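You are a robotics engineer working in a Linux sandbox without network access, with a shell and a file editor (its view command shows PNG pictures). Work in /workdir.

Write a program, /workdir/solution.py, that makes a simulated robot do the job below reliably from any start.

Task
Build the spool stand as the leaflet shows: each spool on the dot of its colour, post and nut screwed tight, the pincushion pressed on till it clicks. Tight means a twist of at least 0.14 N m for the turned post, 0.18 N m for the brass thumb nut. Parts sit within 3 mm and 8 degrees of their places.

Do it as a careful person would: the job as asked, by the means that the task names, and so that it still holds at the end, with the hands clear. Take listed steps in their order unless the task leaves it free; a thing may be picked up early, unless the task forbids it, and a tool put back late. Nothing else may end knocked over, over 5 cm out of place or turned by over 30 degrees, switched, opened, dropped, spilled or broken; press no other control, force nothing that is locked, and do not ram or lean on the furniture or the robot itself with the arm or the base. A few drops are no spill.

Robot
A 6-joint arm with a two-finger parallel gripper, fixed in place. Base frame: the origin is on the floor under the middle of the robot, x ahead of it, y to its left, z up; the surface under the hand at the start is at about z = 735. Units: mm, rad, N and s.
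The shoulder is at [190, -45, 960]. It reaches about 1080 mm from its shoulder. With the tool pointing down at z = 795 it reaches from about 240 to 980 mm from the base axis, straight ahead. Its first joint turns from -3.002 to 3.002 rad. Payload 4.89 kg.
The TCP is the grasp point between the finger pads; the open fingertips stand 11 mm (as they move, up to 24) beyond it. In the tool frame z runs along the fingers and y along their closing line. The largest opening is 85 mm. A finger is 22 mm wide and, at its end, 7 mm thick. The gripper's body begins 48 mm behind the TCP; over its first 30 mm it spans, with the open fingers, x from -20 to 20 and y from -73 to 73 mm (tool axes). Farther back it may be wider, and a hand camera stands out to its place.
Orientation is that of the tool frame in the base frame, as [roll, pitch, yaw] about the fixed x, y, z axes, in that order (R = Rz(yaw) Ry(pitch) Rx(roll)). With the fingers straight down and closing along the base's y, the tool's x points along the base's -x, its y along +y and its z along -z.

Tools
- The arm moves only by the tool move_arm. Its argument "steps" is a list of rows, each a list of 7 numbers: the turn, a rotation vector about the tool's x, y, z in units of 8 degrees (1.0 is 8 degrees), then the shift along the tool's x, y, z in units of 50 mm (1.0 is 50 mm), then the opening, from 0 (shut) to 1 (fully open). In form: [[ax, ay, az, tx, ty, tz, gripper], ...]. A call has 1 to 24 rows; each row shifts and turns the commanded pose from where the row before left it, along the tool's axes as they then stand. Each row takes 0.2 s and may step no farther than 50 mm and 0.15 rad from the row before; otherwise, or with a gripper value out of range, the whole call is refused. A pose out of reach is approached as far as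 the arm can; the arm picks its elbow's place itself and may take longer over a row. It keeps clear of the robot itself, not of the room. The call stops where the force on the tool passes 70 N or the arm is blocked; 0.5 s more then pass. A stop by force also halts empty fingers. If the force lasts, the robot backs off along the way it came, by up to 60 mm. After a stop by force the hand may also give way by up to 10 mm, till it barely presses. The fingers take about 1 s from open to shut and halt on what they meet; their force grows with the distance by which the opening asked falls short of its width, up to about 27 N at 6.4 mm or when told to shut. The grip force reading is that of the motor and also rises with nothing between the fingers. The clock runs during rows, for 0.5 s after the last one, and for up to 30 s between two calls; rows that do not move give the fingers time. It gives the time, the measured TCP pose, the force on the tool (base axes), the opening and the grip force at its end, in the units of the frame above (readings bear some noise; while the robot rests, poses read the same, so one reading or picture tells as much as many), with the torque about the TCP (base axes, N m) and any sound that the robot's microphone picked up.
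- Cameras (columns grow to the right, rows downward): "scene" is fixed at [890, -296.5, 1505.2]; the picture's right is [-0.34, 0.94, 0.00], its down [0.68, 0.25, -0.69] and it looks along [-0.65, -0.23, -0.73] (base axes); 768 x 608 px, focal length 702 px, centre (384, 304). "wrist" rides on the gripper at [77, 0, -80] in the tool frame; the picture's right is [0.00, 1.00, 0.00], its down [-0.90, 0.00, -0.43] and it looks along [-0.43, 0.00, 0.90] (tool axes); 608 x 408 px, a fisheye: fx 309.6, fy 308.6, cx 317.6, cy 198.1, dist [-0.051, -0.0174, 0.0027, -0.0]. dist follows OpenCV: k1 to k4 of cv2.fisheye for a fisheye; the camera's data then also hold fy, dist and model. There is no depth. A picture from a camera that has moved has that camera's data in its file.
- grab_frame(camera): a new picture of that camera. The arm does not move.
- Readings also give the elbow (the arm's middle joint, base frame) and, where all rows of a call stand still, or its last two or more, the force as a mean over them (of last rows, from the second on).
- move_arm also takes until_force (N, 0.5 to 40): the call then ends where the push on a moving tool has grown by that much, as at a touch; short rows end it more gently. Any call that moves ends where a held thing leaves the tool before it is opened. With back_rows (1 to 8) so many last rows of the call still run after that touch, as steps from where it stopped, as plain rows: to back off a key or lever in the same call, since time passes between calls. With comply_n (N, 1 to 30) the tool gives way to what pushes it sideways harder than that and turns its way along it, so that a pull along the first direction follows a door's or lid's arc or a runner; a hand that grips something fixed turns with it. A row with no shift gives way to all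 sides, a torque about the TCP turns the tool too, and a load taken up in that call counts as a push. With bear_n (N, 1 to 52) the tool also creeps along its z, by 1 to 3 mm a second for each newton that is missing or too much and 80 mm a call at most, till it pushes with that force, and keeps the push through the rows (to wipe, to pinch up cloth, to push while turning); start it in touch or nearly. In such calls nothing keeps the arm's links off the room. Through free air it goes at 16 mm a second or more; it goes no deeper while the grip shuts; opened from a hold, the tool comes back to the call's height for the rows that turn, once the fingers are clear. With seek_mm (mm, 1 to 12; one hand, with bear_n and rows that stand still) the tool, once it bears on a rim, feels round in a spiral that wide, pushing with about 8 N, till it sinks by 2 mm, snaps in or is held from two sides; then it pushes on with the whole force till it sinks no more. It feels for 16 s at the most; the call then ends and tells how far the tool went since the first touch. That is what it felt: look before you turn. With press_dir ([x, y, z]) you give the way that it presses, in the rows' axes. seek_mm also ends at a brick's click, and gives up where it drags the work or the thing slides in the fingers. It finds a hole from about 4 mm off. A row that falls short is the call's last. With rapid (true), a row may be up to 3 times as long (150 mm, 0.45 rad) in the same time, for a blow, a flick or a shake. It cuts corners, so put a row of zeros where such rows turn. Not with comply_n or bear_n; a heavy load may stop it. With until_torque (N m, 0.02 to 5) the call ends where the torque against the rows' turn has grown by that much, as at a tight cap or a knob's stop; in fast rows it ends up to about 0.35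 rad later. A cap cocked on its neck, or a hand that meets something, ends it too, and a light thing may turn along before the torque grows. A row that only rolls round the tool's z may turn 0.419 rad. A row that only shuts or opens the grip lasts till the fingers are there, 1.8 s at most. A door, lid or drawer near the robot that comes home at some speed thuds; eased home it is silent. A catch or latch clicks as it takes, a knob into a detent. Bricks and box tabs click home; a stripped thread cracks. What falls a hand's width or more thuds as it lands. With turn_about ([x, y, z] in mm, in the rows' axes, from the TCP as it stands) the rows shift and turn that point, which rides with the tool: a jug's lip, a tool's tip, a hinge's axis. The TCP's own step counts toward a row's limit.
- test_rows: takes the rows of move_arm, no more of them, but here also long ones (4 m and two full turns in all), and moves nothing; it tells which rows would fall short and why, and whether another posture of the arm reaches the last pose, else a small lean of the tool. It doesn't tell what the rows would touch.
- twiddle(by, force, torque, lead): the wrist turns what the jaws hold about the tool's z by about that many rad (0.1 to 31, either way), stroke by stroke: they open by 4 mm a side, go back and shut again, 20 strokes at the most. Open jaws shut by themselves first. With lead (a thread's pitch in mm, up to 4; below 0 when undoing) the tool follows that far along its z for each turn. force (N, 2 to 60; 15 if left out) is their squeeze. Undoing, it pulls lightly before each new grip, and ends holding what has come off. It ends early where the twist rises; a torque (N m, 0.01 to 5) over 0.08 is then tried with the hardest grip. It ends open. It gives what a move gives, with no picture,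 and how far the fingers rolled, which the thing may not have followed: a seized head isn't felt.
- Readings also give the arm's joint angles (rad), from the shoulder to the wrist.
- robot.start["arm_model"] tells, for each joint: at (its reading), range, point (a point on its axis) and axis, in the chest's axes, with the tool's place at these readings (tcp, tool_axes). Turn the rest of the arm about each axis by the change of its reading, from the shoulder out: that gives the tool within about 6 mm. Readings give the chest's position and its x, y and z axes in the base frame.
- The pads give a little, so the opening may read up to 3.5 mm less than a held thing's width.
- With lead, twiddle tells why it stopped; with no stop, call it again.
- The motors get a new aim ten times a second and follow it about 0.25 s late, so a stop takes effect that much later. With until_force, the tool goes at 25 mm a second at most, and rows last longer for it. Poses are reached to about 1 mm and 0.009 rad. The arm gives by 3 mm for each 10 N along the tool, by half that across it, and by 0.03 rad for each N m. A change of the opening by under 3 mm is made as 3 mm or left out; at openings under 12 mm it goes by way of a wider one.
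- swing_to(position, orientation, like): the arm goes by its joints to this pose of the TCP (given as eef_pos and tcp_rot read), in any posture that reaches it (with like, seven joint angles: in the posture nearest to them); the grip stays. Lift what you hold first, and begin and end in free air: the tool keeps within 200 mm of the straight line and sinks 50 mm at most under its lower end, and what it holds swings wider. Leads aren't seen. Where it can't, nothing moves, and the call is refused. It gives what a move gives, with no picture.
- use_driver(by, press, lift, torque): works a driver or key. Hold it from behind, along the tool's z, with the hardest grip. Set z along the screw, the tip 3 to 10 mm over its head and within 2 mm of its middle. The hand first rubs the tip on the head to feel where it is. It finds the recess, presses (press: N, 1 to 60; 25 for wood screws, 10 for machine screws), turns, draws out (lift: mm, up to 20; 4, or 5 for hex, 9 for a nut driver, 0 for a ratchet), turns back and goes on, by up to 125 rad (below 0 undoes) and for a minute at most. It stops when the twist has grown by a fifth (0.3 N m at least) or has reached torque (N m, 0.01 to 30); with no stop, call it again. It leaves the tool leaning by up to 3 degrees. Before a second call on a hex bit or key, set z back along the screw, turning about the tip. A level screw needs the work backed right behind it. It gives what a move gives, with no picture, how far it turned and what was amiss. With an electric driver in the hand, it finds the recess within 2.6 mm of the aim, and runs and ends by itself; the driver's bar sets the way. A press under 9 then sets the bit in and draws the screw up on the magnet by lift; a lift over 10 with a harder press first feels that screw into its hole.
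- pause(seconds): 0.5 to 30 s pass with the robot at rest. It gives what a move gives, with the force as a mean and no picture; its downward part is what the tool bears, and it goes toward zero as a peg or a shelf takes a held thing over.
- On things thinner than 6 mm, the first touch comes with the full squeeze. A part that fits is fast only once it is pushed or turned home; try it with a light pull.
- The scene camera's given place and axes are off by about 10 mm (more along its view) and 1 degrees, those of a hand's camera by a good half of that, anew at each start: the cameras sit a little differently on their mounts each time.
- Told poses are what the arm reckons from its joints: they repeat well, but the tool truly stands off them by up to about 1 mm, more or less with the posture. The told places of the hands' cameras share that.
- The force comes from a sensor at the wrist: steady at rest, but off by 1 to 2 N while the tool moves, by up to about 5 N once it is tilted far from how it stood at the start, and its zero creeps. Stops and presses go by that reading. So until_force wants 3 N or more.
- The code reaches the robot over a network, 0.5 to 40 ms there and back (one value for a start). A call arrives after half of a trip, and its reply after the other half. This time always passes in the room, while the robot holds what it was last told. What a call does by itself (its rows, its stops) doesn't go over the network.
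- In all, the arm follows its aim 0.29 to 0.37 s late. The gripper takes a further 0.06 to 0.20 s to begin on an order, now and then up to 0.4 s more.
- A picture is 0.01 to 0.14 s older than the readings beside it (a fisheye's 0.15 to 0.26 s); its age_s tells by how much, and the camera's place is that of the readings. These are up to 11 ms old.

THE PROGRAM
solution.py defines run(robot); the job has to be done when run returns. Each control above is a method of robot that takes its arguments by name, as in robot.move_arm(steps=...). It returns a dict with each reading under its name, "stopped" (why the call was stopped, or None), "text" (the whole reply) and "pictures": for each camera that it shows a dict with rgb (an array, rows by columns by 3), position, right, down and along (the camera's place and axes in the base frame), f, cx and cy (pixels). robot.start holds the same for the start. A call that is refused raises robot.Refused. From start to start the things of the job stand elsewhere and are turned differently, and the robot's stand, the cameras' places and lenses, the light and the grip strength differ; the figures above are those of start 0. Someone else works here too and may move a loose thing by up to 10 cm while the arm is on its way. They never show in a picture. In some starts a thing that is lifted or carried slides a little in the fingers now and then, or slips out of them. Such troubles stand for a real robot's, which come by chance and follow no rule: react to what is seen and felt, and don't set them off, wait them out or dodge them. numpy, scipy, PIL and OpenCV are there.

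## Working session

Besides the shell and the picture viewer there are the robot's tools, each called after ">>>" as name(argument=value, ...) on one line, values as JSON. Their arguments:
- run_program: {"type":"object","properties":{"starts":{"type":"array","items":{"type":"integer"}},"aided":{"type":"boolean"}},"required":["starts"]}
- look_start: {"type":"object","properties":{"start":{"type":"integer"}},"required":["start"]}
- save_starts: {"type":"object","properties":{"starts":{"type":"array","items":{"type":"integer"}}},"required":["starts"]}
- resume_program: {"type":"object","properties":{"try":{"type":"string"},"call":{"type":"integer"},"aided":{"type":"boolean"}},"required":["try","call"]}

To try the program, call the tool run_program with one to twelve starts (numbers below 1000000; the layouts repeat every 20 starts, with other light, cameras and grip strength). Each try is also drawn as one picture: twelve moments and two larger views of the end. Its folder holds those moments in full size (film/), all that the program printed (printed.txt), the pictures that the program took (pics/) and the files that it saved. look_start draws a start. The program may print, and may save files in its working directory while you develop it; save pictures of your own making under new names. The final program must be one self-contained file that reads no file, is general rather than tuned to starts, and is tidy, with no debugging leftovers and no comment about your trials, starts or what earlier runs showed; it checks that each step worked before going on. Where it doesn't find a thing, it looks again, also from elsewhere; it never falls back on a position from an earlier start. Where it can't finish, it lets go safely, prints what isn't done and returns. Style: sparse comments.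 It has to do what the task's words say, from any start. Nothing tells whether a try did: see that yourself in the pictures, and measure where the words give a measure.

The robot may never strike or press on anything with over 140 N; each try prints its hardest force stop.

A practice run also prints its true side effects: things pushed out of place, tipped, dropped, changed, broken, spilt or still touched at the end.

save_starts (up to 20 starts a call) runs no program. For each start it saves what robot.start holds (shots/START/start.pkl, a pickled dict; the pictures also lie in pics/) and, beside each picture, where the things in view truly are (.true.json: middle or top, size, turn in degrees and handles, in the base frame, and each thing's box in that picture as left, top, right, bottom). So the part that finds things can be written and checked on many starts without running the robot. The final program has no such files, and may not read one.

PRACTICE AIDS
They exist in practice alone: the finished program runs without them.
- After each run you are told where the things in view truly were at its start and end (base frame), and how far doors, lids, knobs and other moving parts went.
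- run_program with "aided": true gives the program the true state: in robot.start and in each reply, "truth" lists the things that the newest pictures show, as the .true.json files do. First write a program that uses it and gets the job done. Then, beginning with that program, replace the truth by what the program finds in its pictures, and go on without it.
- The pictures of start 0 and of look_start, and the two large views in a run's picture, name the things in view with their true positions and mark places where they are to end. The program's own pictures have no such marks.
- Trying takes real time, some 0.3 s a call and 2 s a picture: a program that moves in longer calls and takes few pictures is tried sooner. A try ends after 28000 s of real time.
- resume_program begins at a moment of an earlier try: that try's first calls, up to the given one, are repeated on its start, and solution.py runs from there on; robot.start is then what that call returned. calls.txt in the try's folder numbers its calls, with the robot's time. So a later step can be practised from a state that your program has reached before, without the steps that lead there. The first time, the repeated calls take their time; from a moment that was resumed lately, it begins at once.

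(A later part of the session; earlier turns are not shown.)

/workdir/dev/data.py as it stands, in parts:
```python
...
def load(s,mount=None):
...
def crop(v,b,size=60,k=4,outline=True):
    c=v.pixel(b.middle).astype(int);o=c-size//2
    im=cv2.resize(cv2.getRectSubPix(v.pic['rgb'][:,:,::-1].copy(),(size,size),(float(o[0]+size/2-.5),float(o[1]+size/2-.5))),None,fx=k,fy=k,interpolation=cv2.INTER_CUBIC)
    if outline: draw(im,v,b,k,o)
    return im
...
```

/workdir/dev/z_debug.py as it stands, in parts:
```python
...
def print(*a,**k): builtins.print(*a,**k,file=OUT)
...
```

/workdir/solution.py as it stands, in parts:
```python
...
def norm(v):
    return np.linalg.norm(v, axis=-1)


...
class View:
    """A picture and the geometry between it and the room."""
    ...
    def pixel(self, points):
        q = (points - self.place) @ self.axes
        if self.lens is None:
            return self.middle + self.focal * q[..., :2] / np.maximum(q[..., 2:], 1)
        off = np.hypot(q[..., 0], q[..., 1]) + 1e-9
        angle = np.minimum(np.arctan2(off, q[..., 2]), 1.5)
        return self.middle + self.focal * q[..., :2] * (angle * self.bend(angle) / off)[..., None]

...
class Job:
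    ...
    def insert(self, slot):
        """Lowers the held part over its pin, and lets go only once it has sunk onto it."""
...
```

>>> run_program(starts=[302,309,310,313])

```text
start 302: the program ran to its end; ended at 1195 s after 726 calls; force stops 0; side effects: none; picture: runs/056_start302/film.png
truly, at the start (base frame, mm): red wooden spool middle [449.0, -504.0, 755.0], turned -59.0 degrees; orange wooden spool middle [527.0, -669.0, 755.0], turned -67.0 degrees; yellow wooden spool middle [535.0, -594.0, 755.0], turned 65.0 degrees; green wooden spool middle [449.0, -359.0, 755.0], turned -17.0 degrees; blue wooden spool middle [292.0, -693.0, 755.0], turned -159.0 degrees; purple wooden spool middle [478.0, -606.0, 755.0], turned -43.0 degrees; upper tier middle [141.0, -432.0, 747.0], turned -9.0 degrees; wound steel bobbin middle [393.0, -413.0, 741.0], turned -56.0 degrees; wound steel bobbin middle [386.0, -369.0, 741.0], turned -91.0 degrees; wound steel bobbin middle [473.0, -670.0, 741.0], turned 111.0 degrees; wound steel bobbin middle [513.0, -778.0, 741.0], turned -41.0 degrees; china thimble middle [347.0, -655.0, 747.0], turned 67.0 degrees; turned post middle [109.0, -665.0, 750.0], turned 180.0 degrees; brass thumb nut middle [175.0, -619.0, 749.0], turned -132.0 degrees; pincushion top middle [256.0, -394.0, 754.0], turned -32.0 degrees; tree panel middle [-155.0, -653.0, 798.0], turned 180.0 degrees
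truly, at the end (base frame, mm): red wooden spool middle [300.0, -480.0, 779.0], turned -75.0 degrees; orange wooden spool middle [252.0, -507.0, 779.0], turned 52.0 degrees; green wooden spool middle [300.0, -590.0, 779.0], turned 49.0 degrees; blue wooden spool middle [348.0, -562.0, 779.0], turned -114.0 degrees; purple wooden spool middle [348.0, -506.0, 779.0], turned -43.0 degrees; upper tier middle [299.0, -534.0, 857.0], turned 109.0 degrees; wound steel bobbin middle [299.0, -493.0, 858.0], turned -55.0 degrees; wound steel bobbin middle [259.0, -522.0, 858.0], turned -31.0 degrees; wound steel bobbin middle [276.0, -569.0, 858.0], turned -173.0 degrees; wound steel bobbin middle [325.0, -567.0, 858.0], turned -130.0 degrees; china thimble middle [339.0, -520.0, 864.0], turned 127.0 degrees; turned post middle [300.0, -534.0, 820.0], turned 12.0 degrees; brass thumb nut middle [300.0, -534.0, 891.0], turned 105.0 degrees; pincushion top middle [300.0, -534.0, 924.0], turned 45.0 degrees; stand foot middle [300.0, -534.0, 763.0], turned 180.0 degrees; spool stand leaflet middle [258.0, -862.0, 868.0], turned -175.0 degrees
The spool stand is built.

start 309: the program ran to its end; ended at 1257 s after 765 calls; force stops 0; side effects: none; picture: runs/056_start309/film.png
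truly, at the start (base frame, mm): red wooden spool middle [565.0, -468.0, 755.0], turned 30.0 degrees; orange wooden spool middle [429.0, -472.0, 755.0], turned -91.0 degrees; yellow wooden spool middle [503.0, -746.0, 755.0], turned -27.0 degrees; green wooden spool middle [706.0, -566.0, 755.0], turned -79.0 degrees; blue wooden spool middle [689.0, -507.0, 755.0], turned -132.0 degrees; purple wooden spool middle [745.0, -668.0, 755.0], turned 164.0 degrees; upper tier middle [315.0, -590.0, 747.0], turned -180.0 degrees; wound steel bobbin middle [358.0, -427.0, 741.0], turned -34.0 degrees; wound steel bobbin middle [617.0, -678.0, 741.0], turned -76.0 degrees; wound steel bobbin middle [609.0, -401.0, 741.0], turned -122.0 degrees; wound steel bobbin middle [684.0, -723.0, 741.0], turned -104.0 degrees; china thimble middle [481.0, -472.0, 747.0], turned -176.0 degrees; turned post middle [195.0, -727.0, 750.0], turned 161.0 degrees; brass thumb nut middle [351.0, -495.0, 749.0], turned -174.0 degrees; pincushion top middle [173.0, -445.0, 754.0], turned 55.0 degrees; grooved post middle [135.0, -570.0, 806.0], turned 180.0 degrees
truly, at the end (base frame, mm): red wooden spool middle [500.0, -530.0, 779.0], turned -40.0 degrees; orange wooden spool middle [452.0, -556.0, 779.0], turned -53.0 degrees; green wooden spool middle [499.0, -640.0, 779.0], turned -39.0 degrees; blue wooden spool middle [547.0, -614.0, 779.0], turned -58.0 degrees; purple wooden spool middle [548.0, -558.0, 779.0], turned -31.0 degrees; upper tier middle [500.0, -585.0, 857.0], turned 107.0 degrees; wound steel bobbin middle [501.0, -544.0, 858.0], turned -34.0 degrees; wound steel bobbin middle [524.0, -619.0, 858.0], turned -2.0 degrees; wound steel bobbin middle [460.0, -572.0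, 858.0], turned -50.0 degrees; wound steel bobbin middle [475.0, -618.0, 858.0], turned -29.0 degrees; china thimble middle [540.0, -573.0, 864.0], turned -133.0 degrees; turned post middle [500.0, -585.0, 820.0], turned -21.0 degrees; brass thumb nut middle [500.0, -585.0, 891.0], turned 83.0 degrees; pincushion top middle [500.0, -585.0, 924.0], turned 136.0 degrees; stand foot middle [500.0, -585.0, 763.0], turned 179.0 degrees; spool stand leaflet middle [430.0, -920.0, 868.0], turned -175.0 degrees
red spool: the red spool is not where it was
The spool stand is built.

start 310: the program ran to its end; ended at 1217 s after 734 calls; force stops 0; side effects: none; picture: runs/056_start310/film.png
truly, at the start (base frame, mm): red wooden spool middle [535.0, -414.0, 755.0], turned -101.0 degrees; orange wooden spool middle [518.0, -513.0, 755.0], turned -112.0 degrees; yellow wooden spool middle [496.0, -319.0, 755.0], turned 134.0 degrees; green wooden spool middle [468.0, -419.0, 755.0], turned -150.0 degrees; blue wooden spool middle [513.0, -647.0, 755.0], turned -86.0 degrees; purple wooden spool middle [317.0, -607.0, 755.0], turned 137.0 degrees; upper tier middle [156.0, -495.0, 747.0], turned -111.0 degrees; wound steel bobbin middle [372.0, -355.0, 741.0], turned 66.0 degrees; wound steel bobbin middle [594.0, -534.0, 741.0], turned 68.0 degrees; wound steel bobbin middle [268.0, -358.0, 741.0], turned -82.0 degrees; wound steel bobbin middle [313.0, -335.0, 741.0], turned -84.0 degrees; china thimble middle [39.0, -552.0, 747.0], turned 42.0 degrees; turned post middle [138.0, -646.0, 750.0], turned -11.0 degrees; brass thumb nut middle [178.0, -341.0, 749.0], turned 153.0 degrees; pincushion top middle [96.0, -373.0, 754.0], turned 76.0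 degrees; grooved post middle [-15.0, -570.0, 806.0], turned 180.0 degrees
truly, at the end (base frame, mm): red wooden spool middle [351.0, -430.0, 779.0], turned -118.0 degrees; orange wooden spool middle [303.0, -456.0, 779.0], turned 7.0 degrees; yellow wooden spool middle [302.0, -512.0, 779.0], turned -166.0 degrees; green wooden spool middle [350.0, -538.0, 779.0], turned -92.0 degrees; blue wooden spool middle [398.0, -512.0, 779.0], turned -41.0 degrees; purple wooden spool middle [399.0, -457.0, 779.0], turned 122.0 degrees; upper tier middle [351.0, -484.0, 857.0], turned -36.0 degrees; wound steel bobbin middle [352.0, -442.0, 858.0], turned 65.0 degrees; wound steel bobbin middle [326.0, -517.0, 858.0], turned 101.0 degrees; wound steel bobbin middle [312.0, -471.0, 858.0], turned 9.0 degrees; wound steel bobbin middle [376.0, -517.0, 858.0], turned -56.0 degrees; china thimble middle [390.0, -471.0, 864.0], turned 73.0 degrees; turned post middle [351.0, -484.0, 820.0], turned 5.0 degrees; brass thumb nut middle [351.0, -484.0, 891.0], turned 83.0 degrees; pincushion top middle [351.0, -484.0, 924.0], turned 180.0 degrees; stand foot middle [351.0, -484.0, 763.0], turned 179.0 degrees
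bobbin: the bobbin slipped out
The spool stand is built.

start 313: the program ran to its end; ended at 1256 s after 762 calls; force stops 0; side effects: none; picture: runs/056_start313/film.png
truly, at the start (base frame, mm): red wooden spool middle [594.0, -543.0, 755.0], turned 70.0 degrees; orange wooden spool middle [418.0, -693.0, 755.0], turned 47.0 degrees; yellow wooden spool middle [442.0, -426.0, 755.0], turned 10.0 degrees; green wooden spool middle [540.0, -484.0, 755.0], turned -39.0 degrees; blue wooden spool middle [651.0, -540.0, 755.0], turned 12.0 degrees; purple wooden spool middle [644.0, -684.0, 755.0], turned -147.0 degrees; upper tier middle [182.0, -559.0, 747.0], turned -81.0 degrees; wound steel bobbin middle [666.0, -459.0, 741.0], turned -150.0 degrees; wound steel bobbin middle [521.0, -713.0, 741.0], turned -176.0 degrees; wound steel bobbin middle [618.0, -610.0, 741.0], turned 138.0 degrees; wound steel bobbin middle [523.0, -619.0, 741.0], turned -125.0 degrees; china thimble middle [296.0, -655.0, 747.0], turned 134.0 degrees; turned post middle [147.0, -706.0, 750.0], turned -47.0 degrees; brass thumb nut middle [30.0, -460.0, 749.0], turned 163.0 degrees; pincushion top middle [217.0, -417.0, 754.0], turned 107.0 degrees
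truly, at the end (base frame, mm): red wooden spool middle [401.0, -480.0, 779.0], turned -78.0 degrees; orange wooden spool middle [353.0, -507.0, 779.0], turned 167.0 degrees; yellow wooden spool middle [353.0, -562.0, 779.0], turned 39.0 degrees; green wooden spool middle [399.0, -590.0, 779.0], turned 20.0 degrees; blue wooden spool middle [447.0, -564.0, 779.0], turned 41.0 degrees; purple wooden spool middle [447.0, -508.0, 779.0], turned -146.0 degrees; upper tier middle [399.0, -535.0, 857.0], turned 37.0 degrees; wound steel bobbin middle [424.0, -569.0, 858.0], turned -91.0 degrees; wound steel bobbin middle [360.0, -522.0, 858.0], turned -101.0 degrees; wound steel bobbin middle [375.0, -568.0, 858.0], turned -147.0 degrees; wound steel bobbin middle [399.0, -494.0, 858.0], turned -126.0 degrees; china thimble middle [439.0, -521.0, 864.0], turned -150.0 degrees; turned post middle [400.0, -535.0, 820.0], turned 15.0 degrees; brass thumb nut middle [400.0, -535.0, 891.0], turned 105.0 degrees; pincushion top middle [400.0, -535.0, 924.0], turned -136.0 degrees; stand foot middle [400.0, -535.0, 763.0], turned 180.0 degrees
red spool: the red spool is not where it was
The spool stand is built.
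```

```bash
cd /workdir; cat > dev/t_end.py <<'P'
import numpy as np,glob,json,cv2,sys
sys.path.insert(0,'/workdir')
from solution import View
# foot x,y,yaw | tier x,y,yaw | cushion yaw | thimble | spools r,o,y,g,b,p (0 0 = not listed) | bobbins
D={300:"350 -535 179|350 -536 -109|1|390 -523|350 -481 302 -507 0 0 349 -591 398 -564 398 -509|373 -570 310 -523 350 -494 325 -569",
301:"450 -584 177|450 -585 -37|43|489 -572|453 -530 404 -555 401 -610 0 0 497 -613 498 -560|451 -543 425 -618 473 -619 411 -571",
303:"300 -485 179|300 -484 -36|-90|339 -471|301 -431 254 -458 252 -512 299 -539 0 0 347 -458|301 -443 260 -472 324 -518 275 -518",
304:"400 -484 179|401 -484 -36|0|441 -471|400 -430 354 -455 353 -511 399 -540 447 -513 449 -457|377 -518 401 -443 362 -472",
305:"450 -585 177|450 -585 33|42|490 -574|452 -530 403 -556 401 -610 0 0 496 -615 499 -559|472 -621 452 -544 411 -570 423 -617",
306:"400 -484 179|401 -484 179|90|441 -472|401 -429 354 -456 0 0 400 -539 449 -512 449 -457|424 -518 403 -442 362 -470 375 -517",
307:"400 -485 179|400 -485 106|-135|440 -474|400 -430 354 -457 353 -513 400 -539 447 -512 448 -458|401 -443 424 -519 361 -470 375 -518",
308:"449 -585 179|449 -585 -179|-135|488 -571|450 -530 403 -557 401 -613 0 0 497 -614 498 -559|409 -573 448 -544 474 -618 425 -619",
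311:"449 -635 180|449 -636 179|135|489 -624|449 -580 403 -607 0 0 449 -689 497 -662 497 -609|424 -668 450 -594 411 -622 473 -669",
312:"449 -535 180|448 -535 107|-44|488 -522|449 -480 402 -507 401 -563 449 -590 0 0 497 -507|409 -521 449 -494 423 -568 472 -569",
314:"450 -485 179|451 -485 37|-90|491 -472|451 -431 403 -457 0 0 449 -539 499 -513 498 -458|427 -519 412 -473 451 -444 475 -518",
315:"299 -585 179|299 -584 108|-136|338 -572|300 -530 253 -557 251 -612 298 -640 346 -614 348 -558|323 -618 260 -572 275 -618 298 -542",
316:"451 -483 179|451 -483 35|-179|492 -471|451 -429 404 -454 402 -510 449 -538 498 -512 500 -457|453 -442 475 -517 426 -516 412 -469",
317:"351 -584 179|352 -584 -109|0|391 -572|352 -529 305 -556 0 0 349 -639 399 -613 400 -557|312 -571 326 -617 352 -543 375 -619",
318:"301 -585 179|301 -584 -108|-135|341 -572|301 -529 254 -557 0 0 300 -639 349 -612 348 -558|277 -618 261 -572 326 -617 302 -543",
319:"349 -535 179|349 -535 108|-132|389 -523|350 -479 301 -506 301 -561 349 -589 397 -564 397 -508|348 -494 310 -523 325 -569 373 -568",
302:"300 -534 180|299 -534 109|45|339 -520|300 -480 252 -507 0 0 300 -590 348 -562 348 -506|299 -493 259 -522 276 -569 325 -567",
309:"500 -585 179|500 -585 107|136|540 -573|500 -530 452 -556 0 0 499 -640 547 -614 548 -558|501 -544 524 -619 460 -572 475 -618",
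310:"351 -484 179|351 -484 -36|180|390 -471|351 -430 303 -456 302 -512 350 -538 398 -512 399 -457|352 -442 326 -517 312 -471 376 -517",
313:"400 -535 180|399 -535 37|-136|439 -521|401 -480 353 -507 353 -562 399 -590 447 -564 447 -508|424 -569 360 -522 375 -568 399 -494"}
w=lambda a,p:(a+p/2)%p-p/2;tiles=[]
for n,s in D.items():
    f,t,c,th,sp,bo=[np.array(x.split(),float) for x in s.split('|')]
    P=lambda r,a:f[:2]+r*np.array([np.cos(np.radians(f[2]-90+a)),np.sin(np.radians(f[2]-90+a))])
    e=[np.linalg.norm(p-P(55,60*k)) for k,p in enumerate(sp.reshape(-1,2)) if p.any()]
    b=[min(np.linalg.norm(p-P(41.75,72*k)) for k in range(4)) for p in bo.reshape(-1,2)]
    print(n,'spool %.1f bobbin %.1f thimble %.1f tier %.1f mm | tier %.0f cushion %.0f deg'%(max(e),max(b),np.linalg.norm(th-P(41.75,288)),np.linalg.norm(t[:2]-f[:2]),w(t[2]-f[2],72),w(c[0]-f[2],45)))
    hid=[k for k,p in enumerate(sp.reshape(-1,2)) if not p.any()]
    if hid or len(b)<4:
        target=np.r_[P(55,60*hid[0]),779] if hid else np.r_[P(41.75,216),858]
        best=None
        for j in sorted(glob.glob(f'/workdir/runs/05*_start{n}/pics/*_wrist.json'))[-(45 if hid else 6):]:
            if '053_' in j: continue
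            p=json.load(open(j));o=np.array(p['position'])-target;out=(target[:2]-f[:2]);out/=np.linalg.norm(out)
            p['rgb']=np.zeros((408,608,3),np.uint8);uv=View(p).pixel(target)
            sc=o[:2]@out/np.linalg.norm(o)
            if 60<uv[0]<548 and 45<uv[1]<330 and (best is None or sc>best[0]): best=(sc,j,uv)
        im=cv2.imread(best[1][:-4]+'png');cv2.circle(im,tuple(best[2].astype(int)),3,(255,0,255),-1)
        im=cv2.resize(cv2.getRectSubPix(im,(160,160),tuple(map(float,best[2]))),(224,224))
        cv2.putText(im,f"{n} {'roygbp'[hid[0]] if hid else 'bobbin'}",(4,18),0,.6,(255,255,255),2);tiles.append(im)
tiles+=[tiles[0]*0]*(-len(tiles)%5)
cv2.imwrite('/workdir/dev/end.png',np.vstack([np.hstack(tiles[i:i+5]) for i in range(0,len(tiles),5)]))
P
python3 dev/t_end.py
```

```text
300 spool 1.4 bobbin 1.7 thimble 0.2 tier 1.0 mm | tier 0 cushion 2 deg
301 spool 1.4 bobbin 2.0 thimble 1.8 tier 1.0 mm | tier 2 cushion 1 deg
303 spool 1.8 bobbin 1.2 thimble 2.0 tier 1.0 mm | tier 1 cushion 1 deg
304 spool 1.4 bobbin 2.2 thimble 1.3 tier 1.0 mm | tier 1 cushion 1 deg
305 spool 1.3 bobbin 1.2 thimble 0.4 tier 0.0 mm | tier 0 cushion 0 deg
306 spool 1.9 bobbin 2.3 thimble 1.1 tier 1.0 mm | tier 0 cushion 1 deg
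307 spool 1.7 bobbin 1.5 thimble 1.2 tier 0.0 mm | tier -1 cushion 1 deg
308 spool 1.3 bobbin 1.9 thimble 2.0 tier 0.0 mm | tier 2 cushion 1 deg
311 spool 1.7 bobbin 1.7 thimble 1.9 tier 1.0 mm | tier -1 cushion 0 deg
312 spool 0.8 bobbin 1.7 thimble 0.7 tier 1.0 mm | tier -1 cushion 1 deg
314 spool 1.9 bobbin 2.2 thimble 1.3 tier 1.0 mm | tier 2 cushion 1 deg
315 spool 1.2 bobbin 2.1 thimble 1.2 tier 1.0 mm | tier 1 cushion 0 deg
316 spool 1.4 bobbin 1.5 thimble 1.1 tier 0.0 mm | tier 0 cushion 2 deg
317 spool 1.2 bobbin 0.8 thimble 0.2 tier 1.0 mm | tier 0 cushion 1 deg
318 spool 1.6 bobbin 2.4 thimble 0.8 tier 1.0 mm | tier 1 cushion 1 deg
319 spool 1.4 bobbin 1.9 thimble 0.2 tier 0.0 mm | tier 1 cushion 4 deg
302 spool 1.0 bobbin 1.6 thimble 1.3 tier 1.0 mm | tier 1 cushion 0 deg
309 spool 1.1 bobbin 0.8 thimble 0.2 tier 0.0 mm | tier 0 cushion 2 deg
310 spool 1.6 bobbin 1.6 thimble 1.2 tier 0.0 mm | tier 1 cushion 1 deg
313 spool 1.6 bobbin 1.2 thimble 1.3 tier 1.0 mm | tier 1 cushion -1 deg
```

View /workdir/dev/end.png

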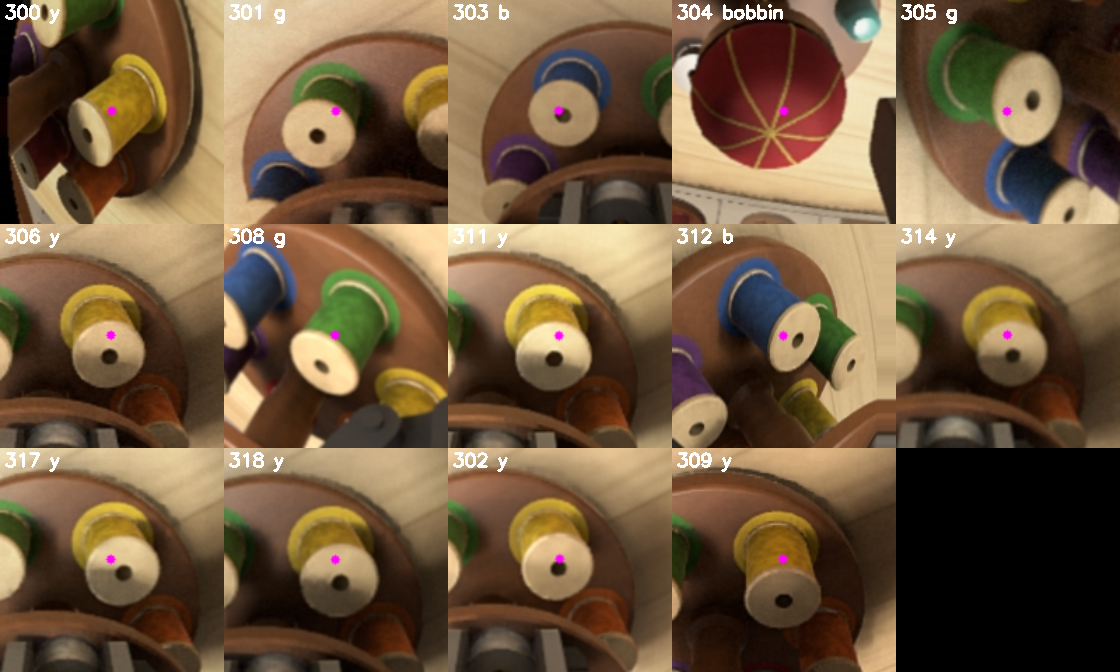

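```bash
cd /workdir; for d in runs/05[2-6]_*; do cmp solution.py $d/solution.py || echo DIFF $d; done; ls runs | tail -25; ls runs/052_start304 runs/052_start304/film; ls runs/052_start304/pics | tail -30; cat runs/052_start304/printed.txt | tail -40
```

```text
solution.py runs/053_start303/solution.py differ: byte 1, line 1
DIFF runs/053_start303
048_start110
049_start110
050_start110
051_start110
052_start300
052_start301
052_start303
052_start304
052_start305
052_start306
053_start303
054_start307
054_start308
054_start311
054_start312
054_start314
054_start315
055_start316
055_start317
055_start318
055_start319
056_start302
056_start309
056_start310
056_start313
runs/052_start304:
calls.txt
film
film.png
pics
printed.txt
solution.py

runs/052_start304/film:
00_0s.png
01_28s.png
02_50s.png
03_113s.png
04_203s.png
05_294s.png
06_363s.png
07_448s.png
08_557s.png
09_776s.png
10_982s.png
11_1160s.png
656_wrist.json
656_wrist.png
660_wrist.json
660_wrist.png
665_wrist.json
665_wrist.png
671_wrist.json
671_wrist.png
676_wrist.json
676_wrist.png
680_wrist.json
680_wrist.png
685_wrist.json
685_wrist.png
689_wrist.json
689_wrist.png
694_wrist.json
694_wrist.png
699_wrist.json
699_wrist.png
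701_wrist.json
701_wrist.png
706_wrist.json
706_wrist.png
710_wrist.json
710_wrist.png
715_wrist.json
715_wrist.png
728_wrist.json
728_wrist.png
The spool stand is built.
```

```bash
cd /workdir; python3 - <<'E'
from PIL import Image
import glob
fs=['689','694','699','701','706','710','715','728']
ims=[Image.open(f'runs/052_start304/pics/{f}_wrist.png').convert('RGB') for f in fs]
W,H=ims[0].size
m=Image.new('RGB',(W*3,H*3))
for i,im in enumerate(ims): m.paste(im,((i%3)*W,(i//3)*H))
m.save('dev/c304.png')
E
head -c 600 runs/053_start303/solution.py; wc -l solution.py runs/053_start303/solution.py; python3 -c "import ast;ast.parse(open('solution.py').read());print('ok')"; grep -nE "open\(|pickle|truth|imwrite|\.save\(" solution.py
```

```text
import numpy as np
def run(robot):
    def state(tag):
        r = robot.grab_frame(camera="scene")
        t = {x["name"].split()[-1]: (x["yaw"], x["centre"][2]) for x in r["truth"]}
        q = np.mean([robot.pause(seconds=0.5)["torque"][2] for _ in range(3)])
        print(tag, {k: t.get(k) for k in ("foot", "post", "tier", "nut")}, "torque %.2f" % q)
    state("start")
    for k in range(4):
        robot.move_arm(steps=[[0, 0, 0.17, 0, 0, 0, 0]] * 3)
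        state(f"+{4*(k+1)} deg")
    robot.move_arm(steps=[[0, 0, 0, 0, 0, 0, 0.5]])
    state("open")
 1873 solution.py
   13 runs/053_start303/solution.py
 1886 total
ok
```

View /workdir/runs/052_start304/film.png

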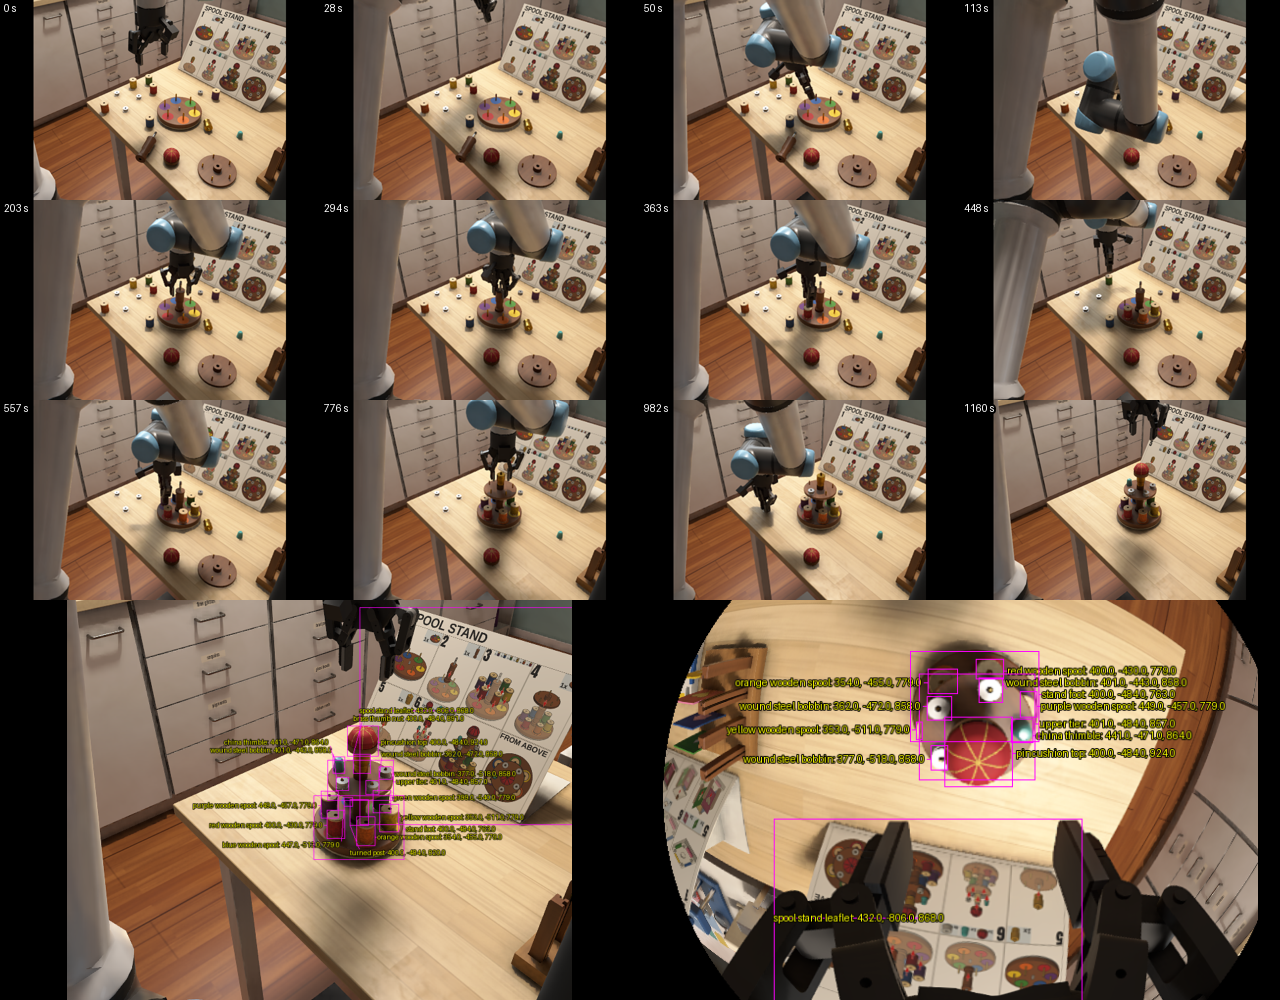

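View /workdir/dev/c304.png

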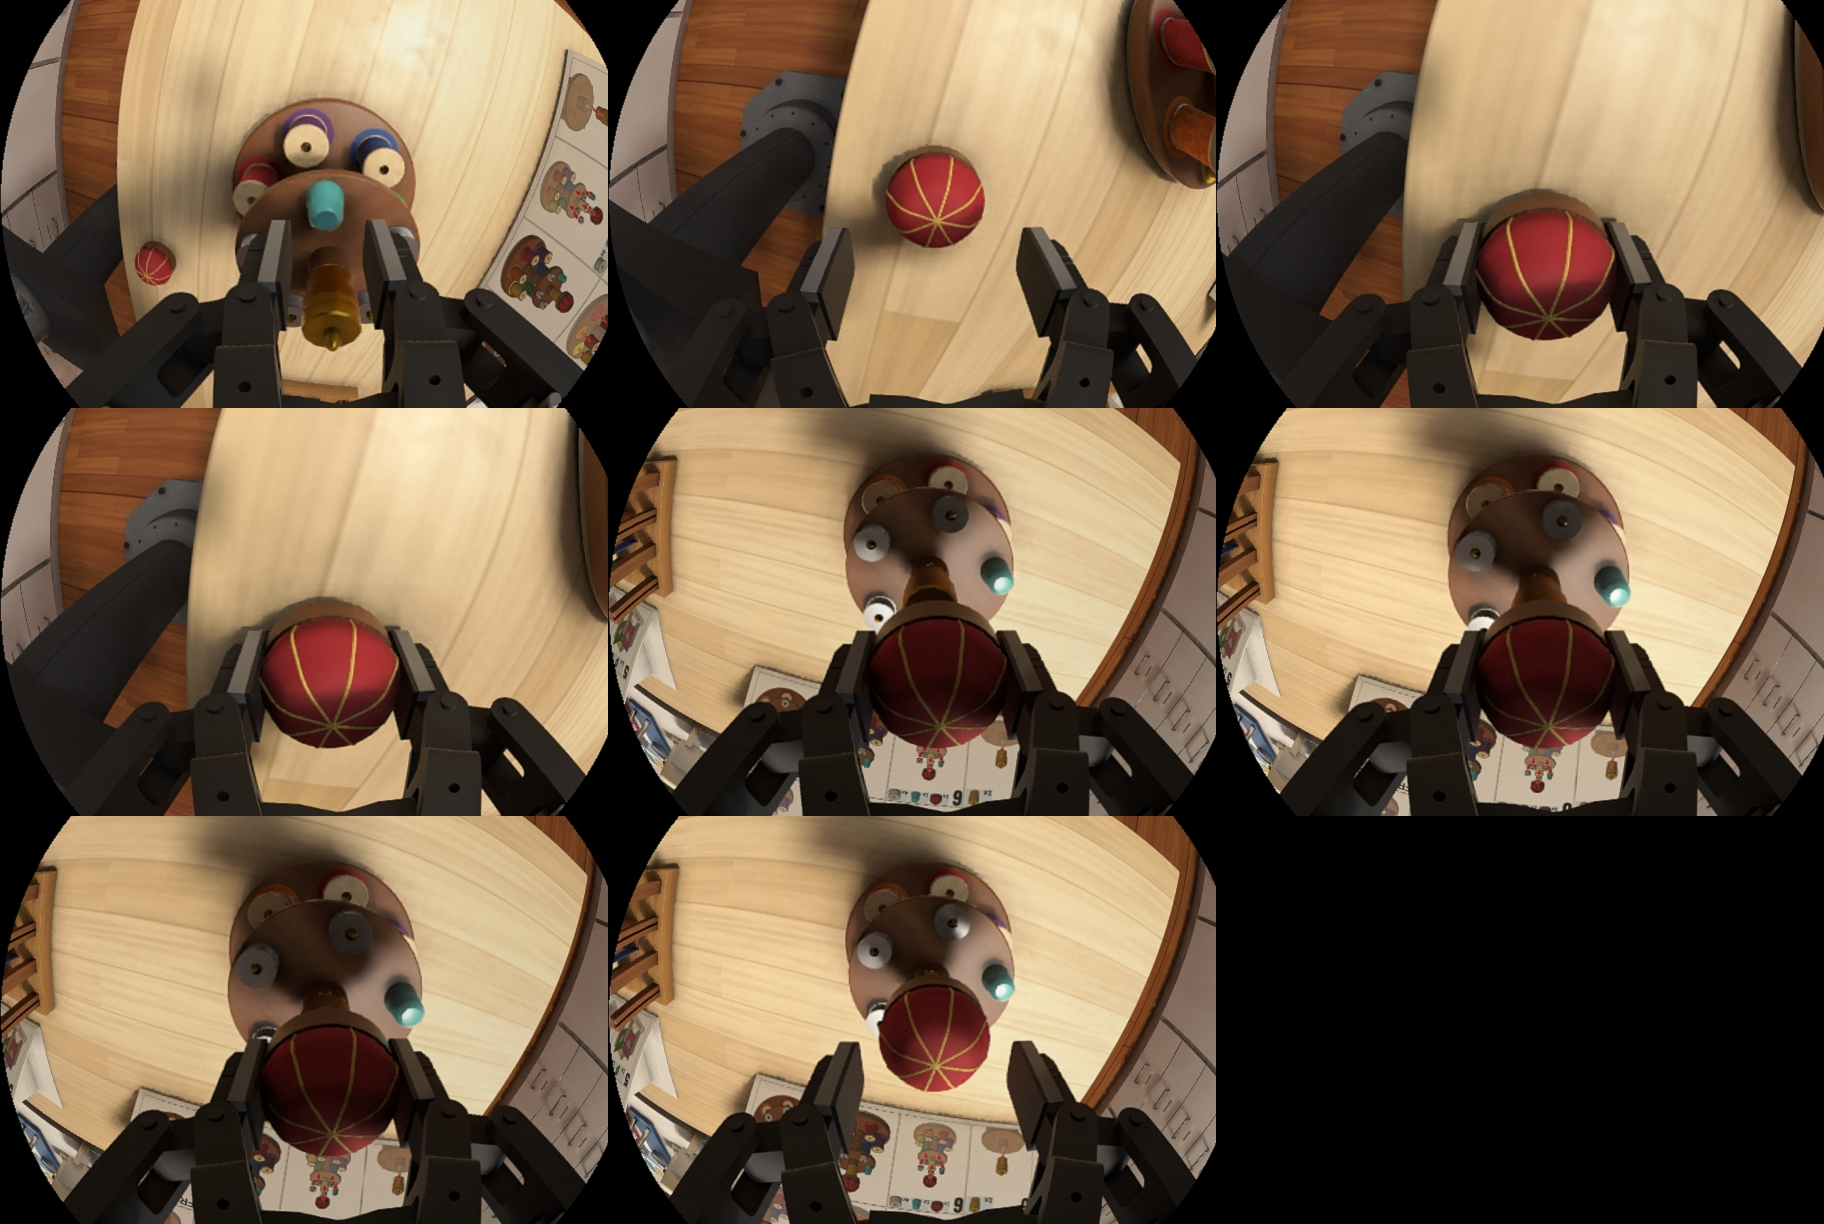

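```bash
cd /workdir; python3 - <<'E'
from PIL import Image, ImageDraw
import json, glob, numpy as np, cv2, os
T=np.array([425,-518,858.])
out=[]
for f in sorted(glob.glob('runs/052_start304/pics/*_wrist.json'))[-22:]:
    c=json.load(open(f))
    R=np.array([c['right'],c['down'],c['along']]); p=R@(T-np.array(c['position']))
    if p[2]<=0: continue
    K=np.array([[c['f'],0,c['cx']],[0,c.get('fy',c['f']),c['cy']],[0,0,1.]])
    uv=cv2.fisheye.distortPoints(np.array([[p[:2]/p[2]]]),K,np.array(c['dist'],float))[0,0]
    if not(10<uv[0]<598 and 10<uv[1]<398): continue
    im=Image.open(f[:-5]+'.png').convert('RGB').crop((int(uv[0])-60,int(uv[1])-60,int(uv[0])+60,int(uv[1])+60)).resize((360,360),Image.LANCZOS)
    d=ImageDraw.Draw(im); d.ellipse((170,170,190,190),outline=(0,255,0)); d.text((4,4),os.path.basename(f),fill=(0,255,255))
    out.append(im)
m=Image.new('RGB',(360*5,360*((len(out)+4)//5)))
for i,im in enumerate(out): m.paste(im,((i%5)*360,(i//5)*360))
m.save('dev/c304b.png'); print(len(out))
E
```

```text
15
```

View /workdir/dev/c304b.png

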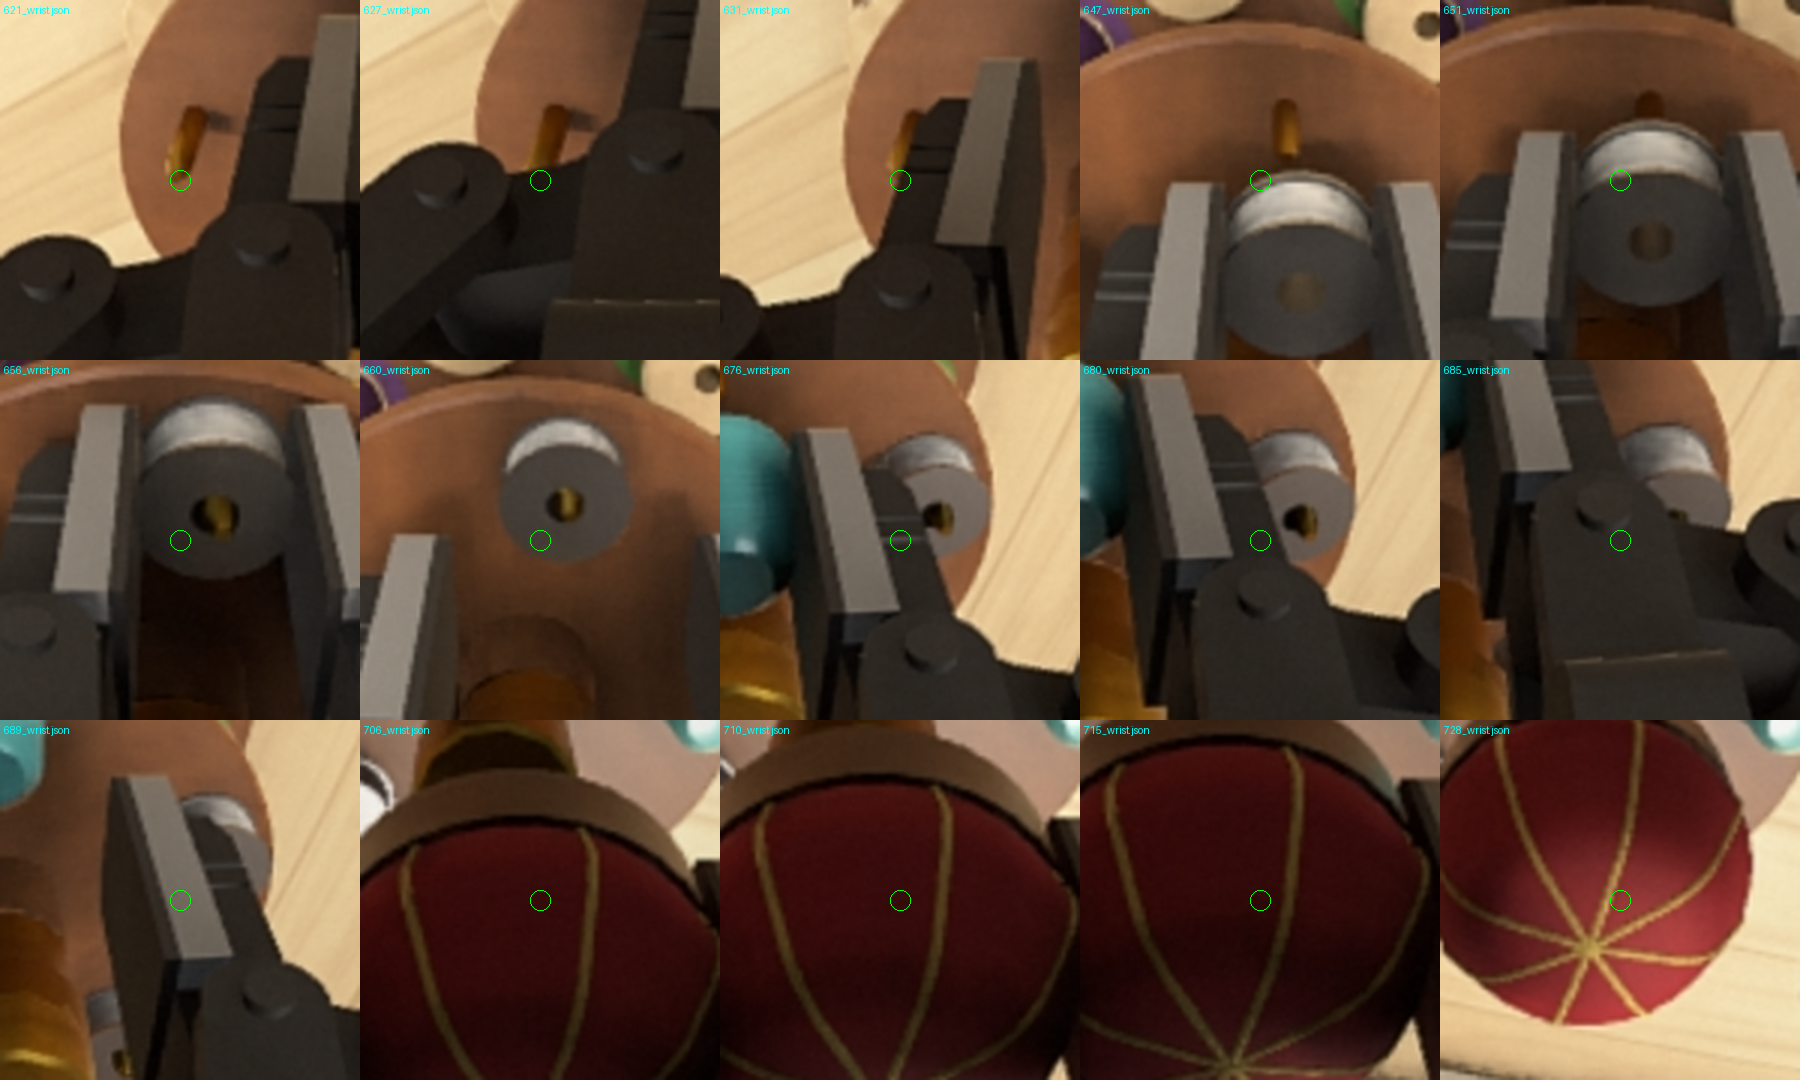

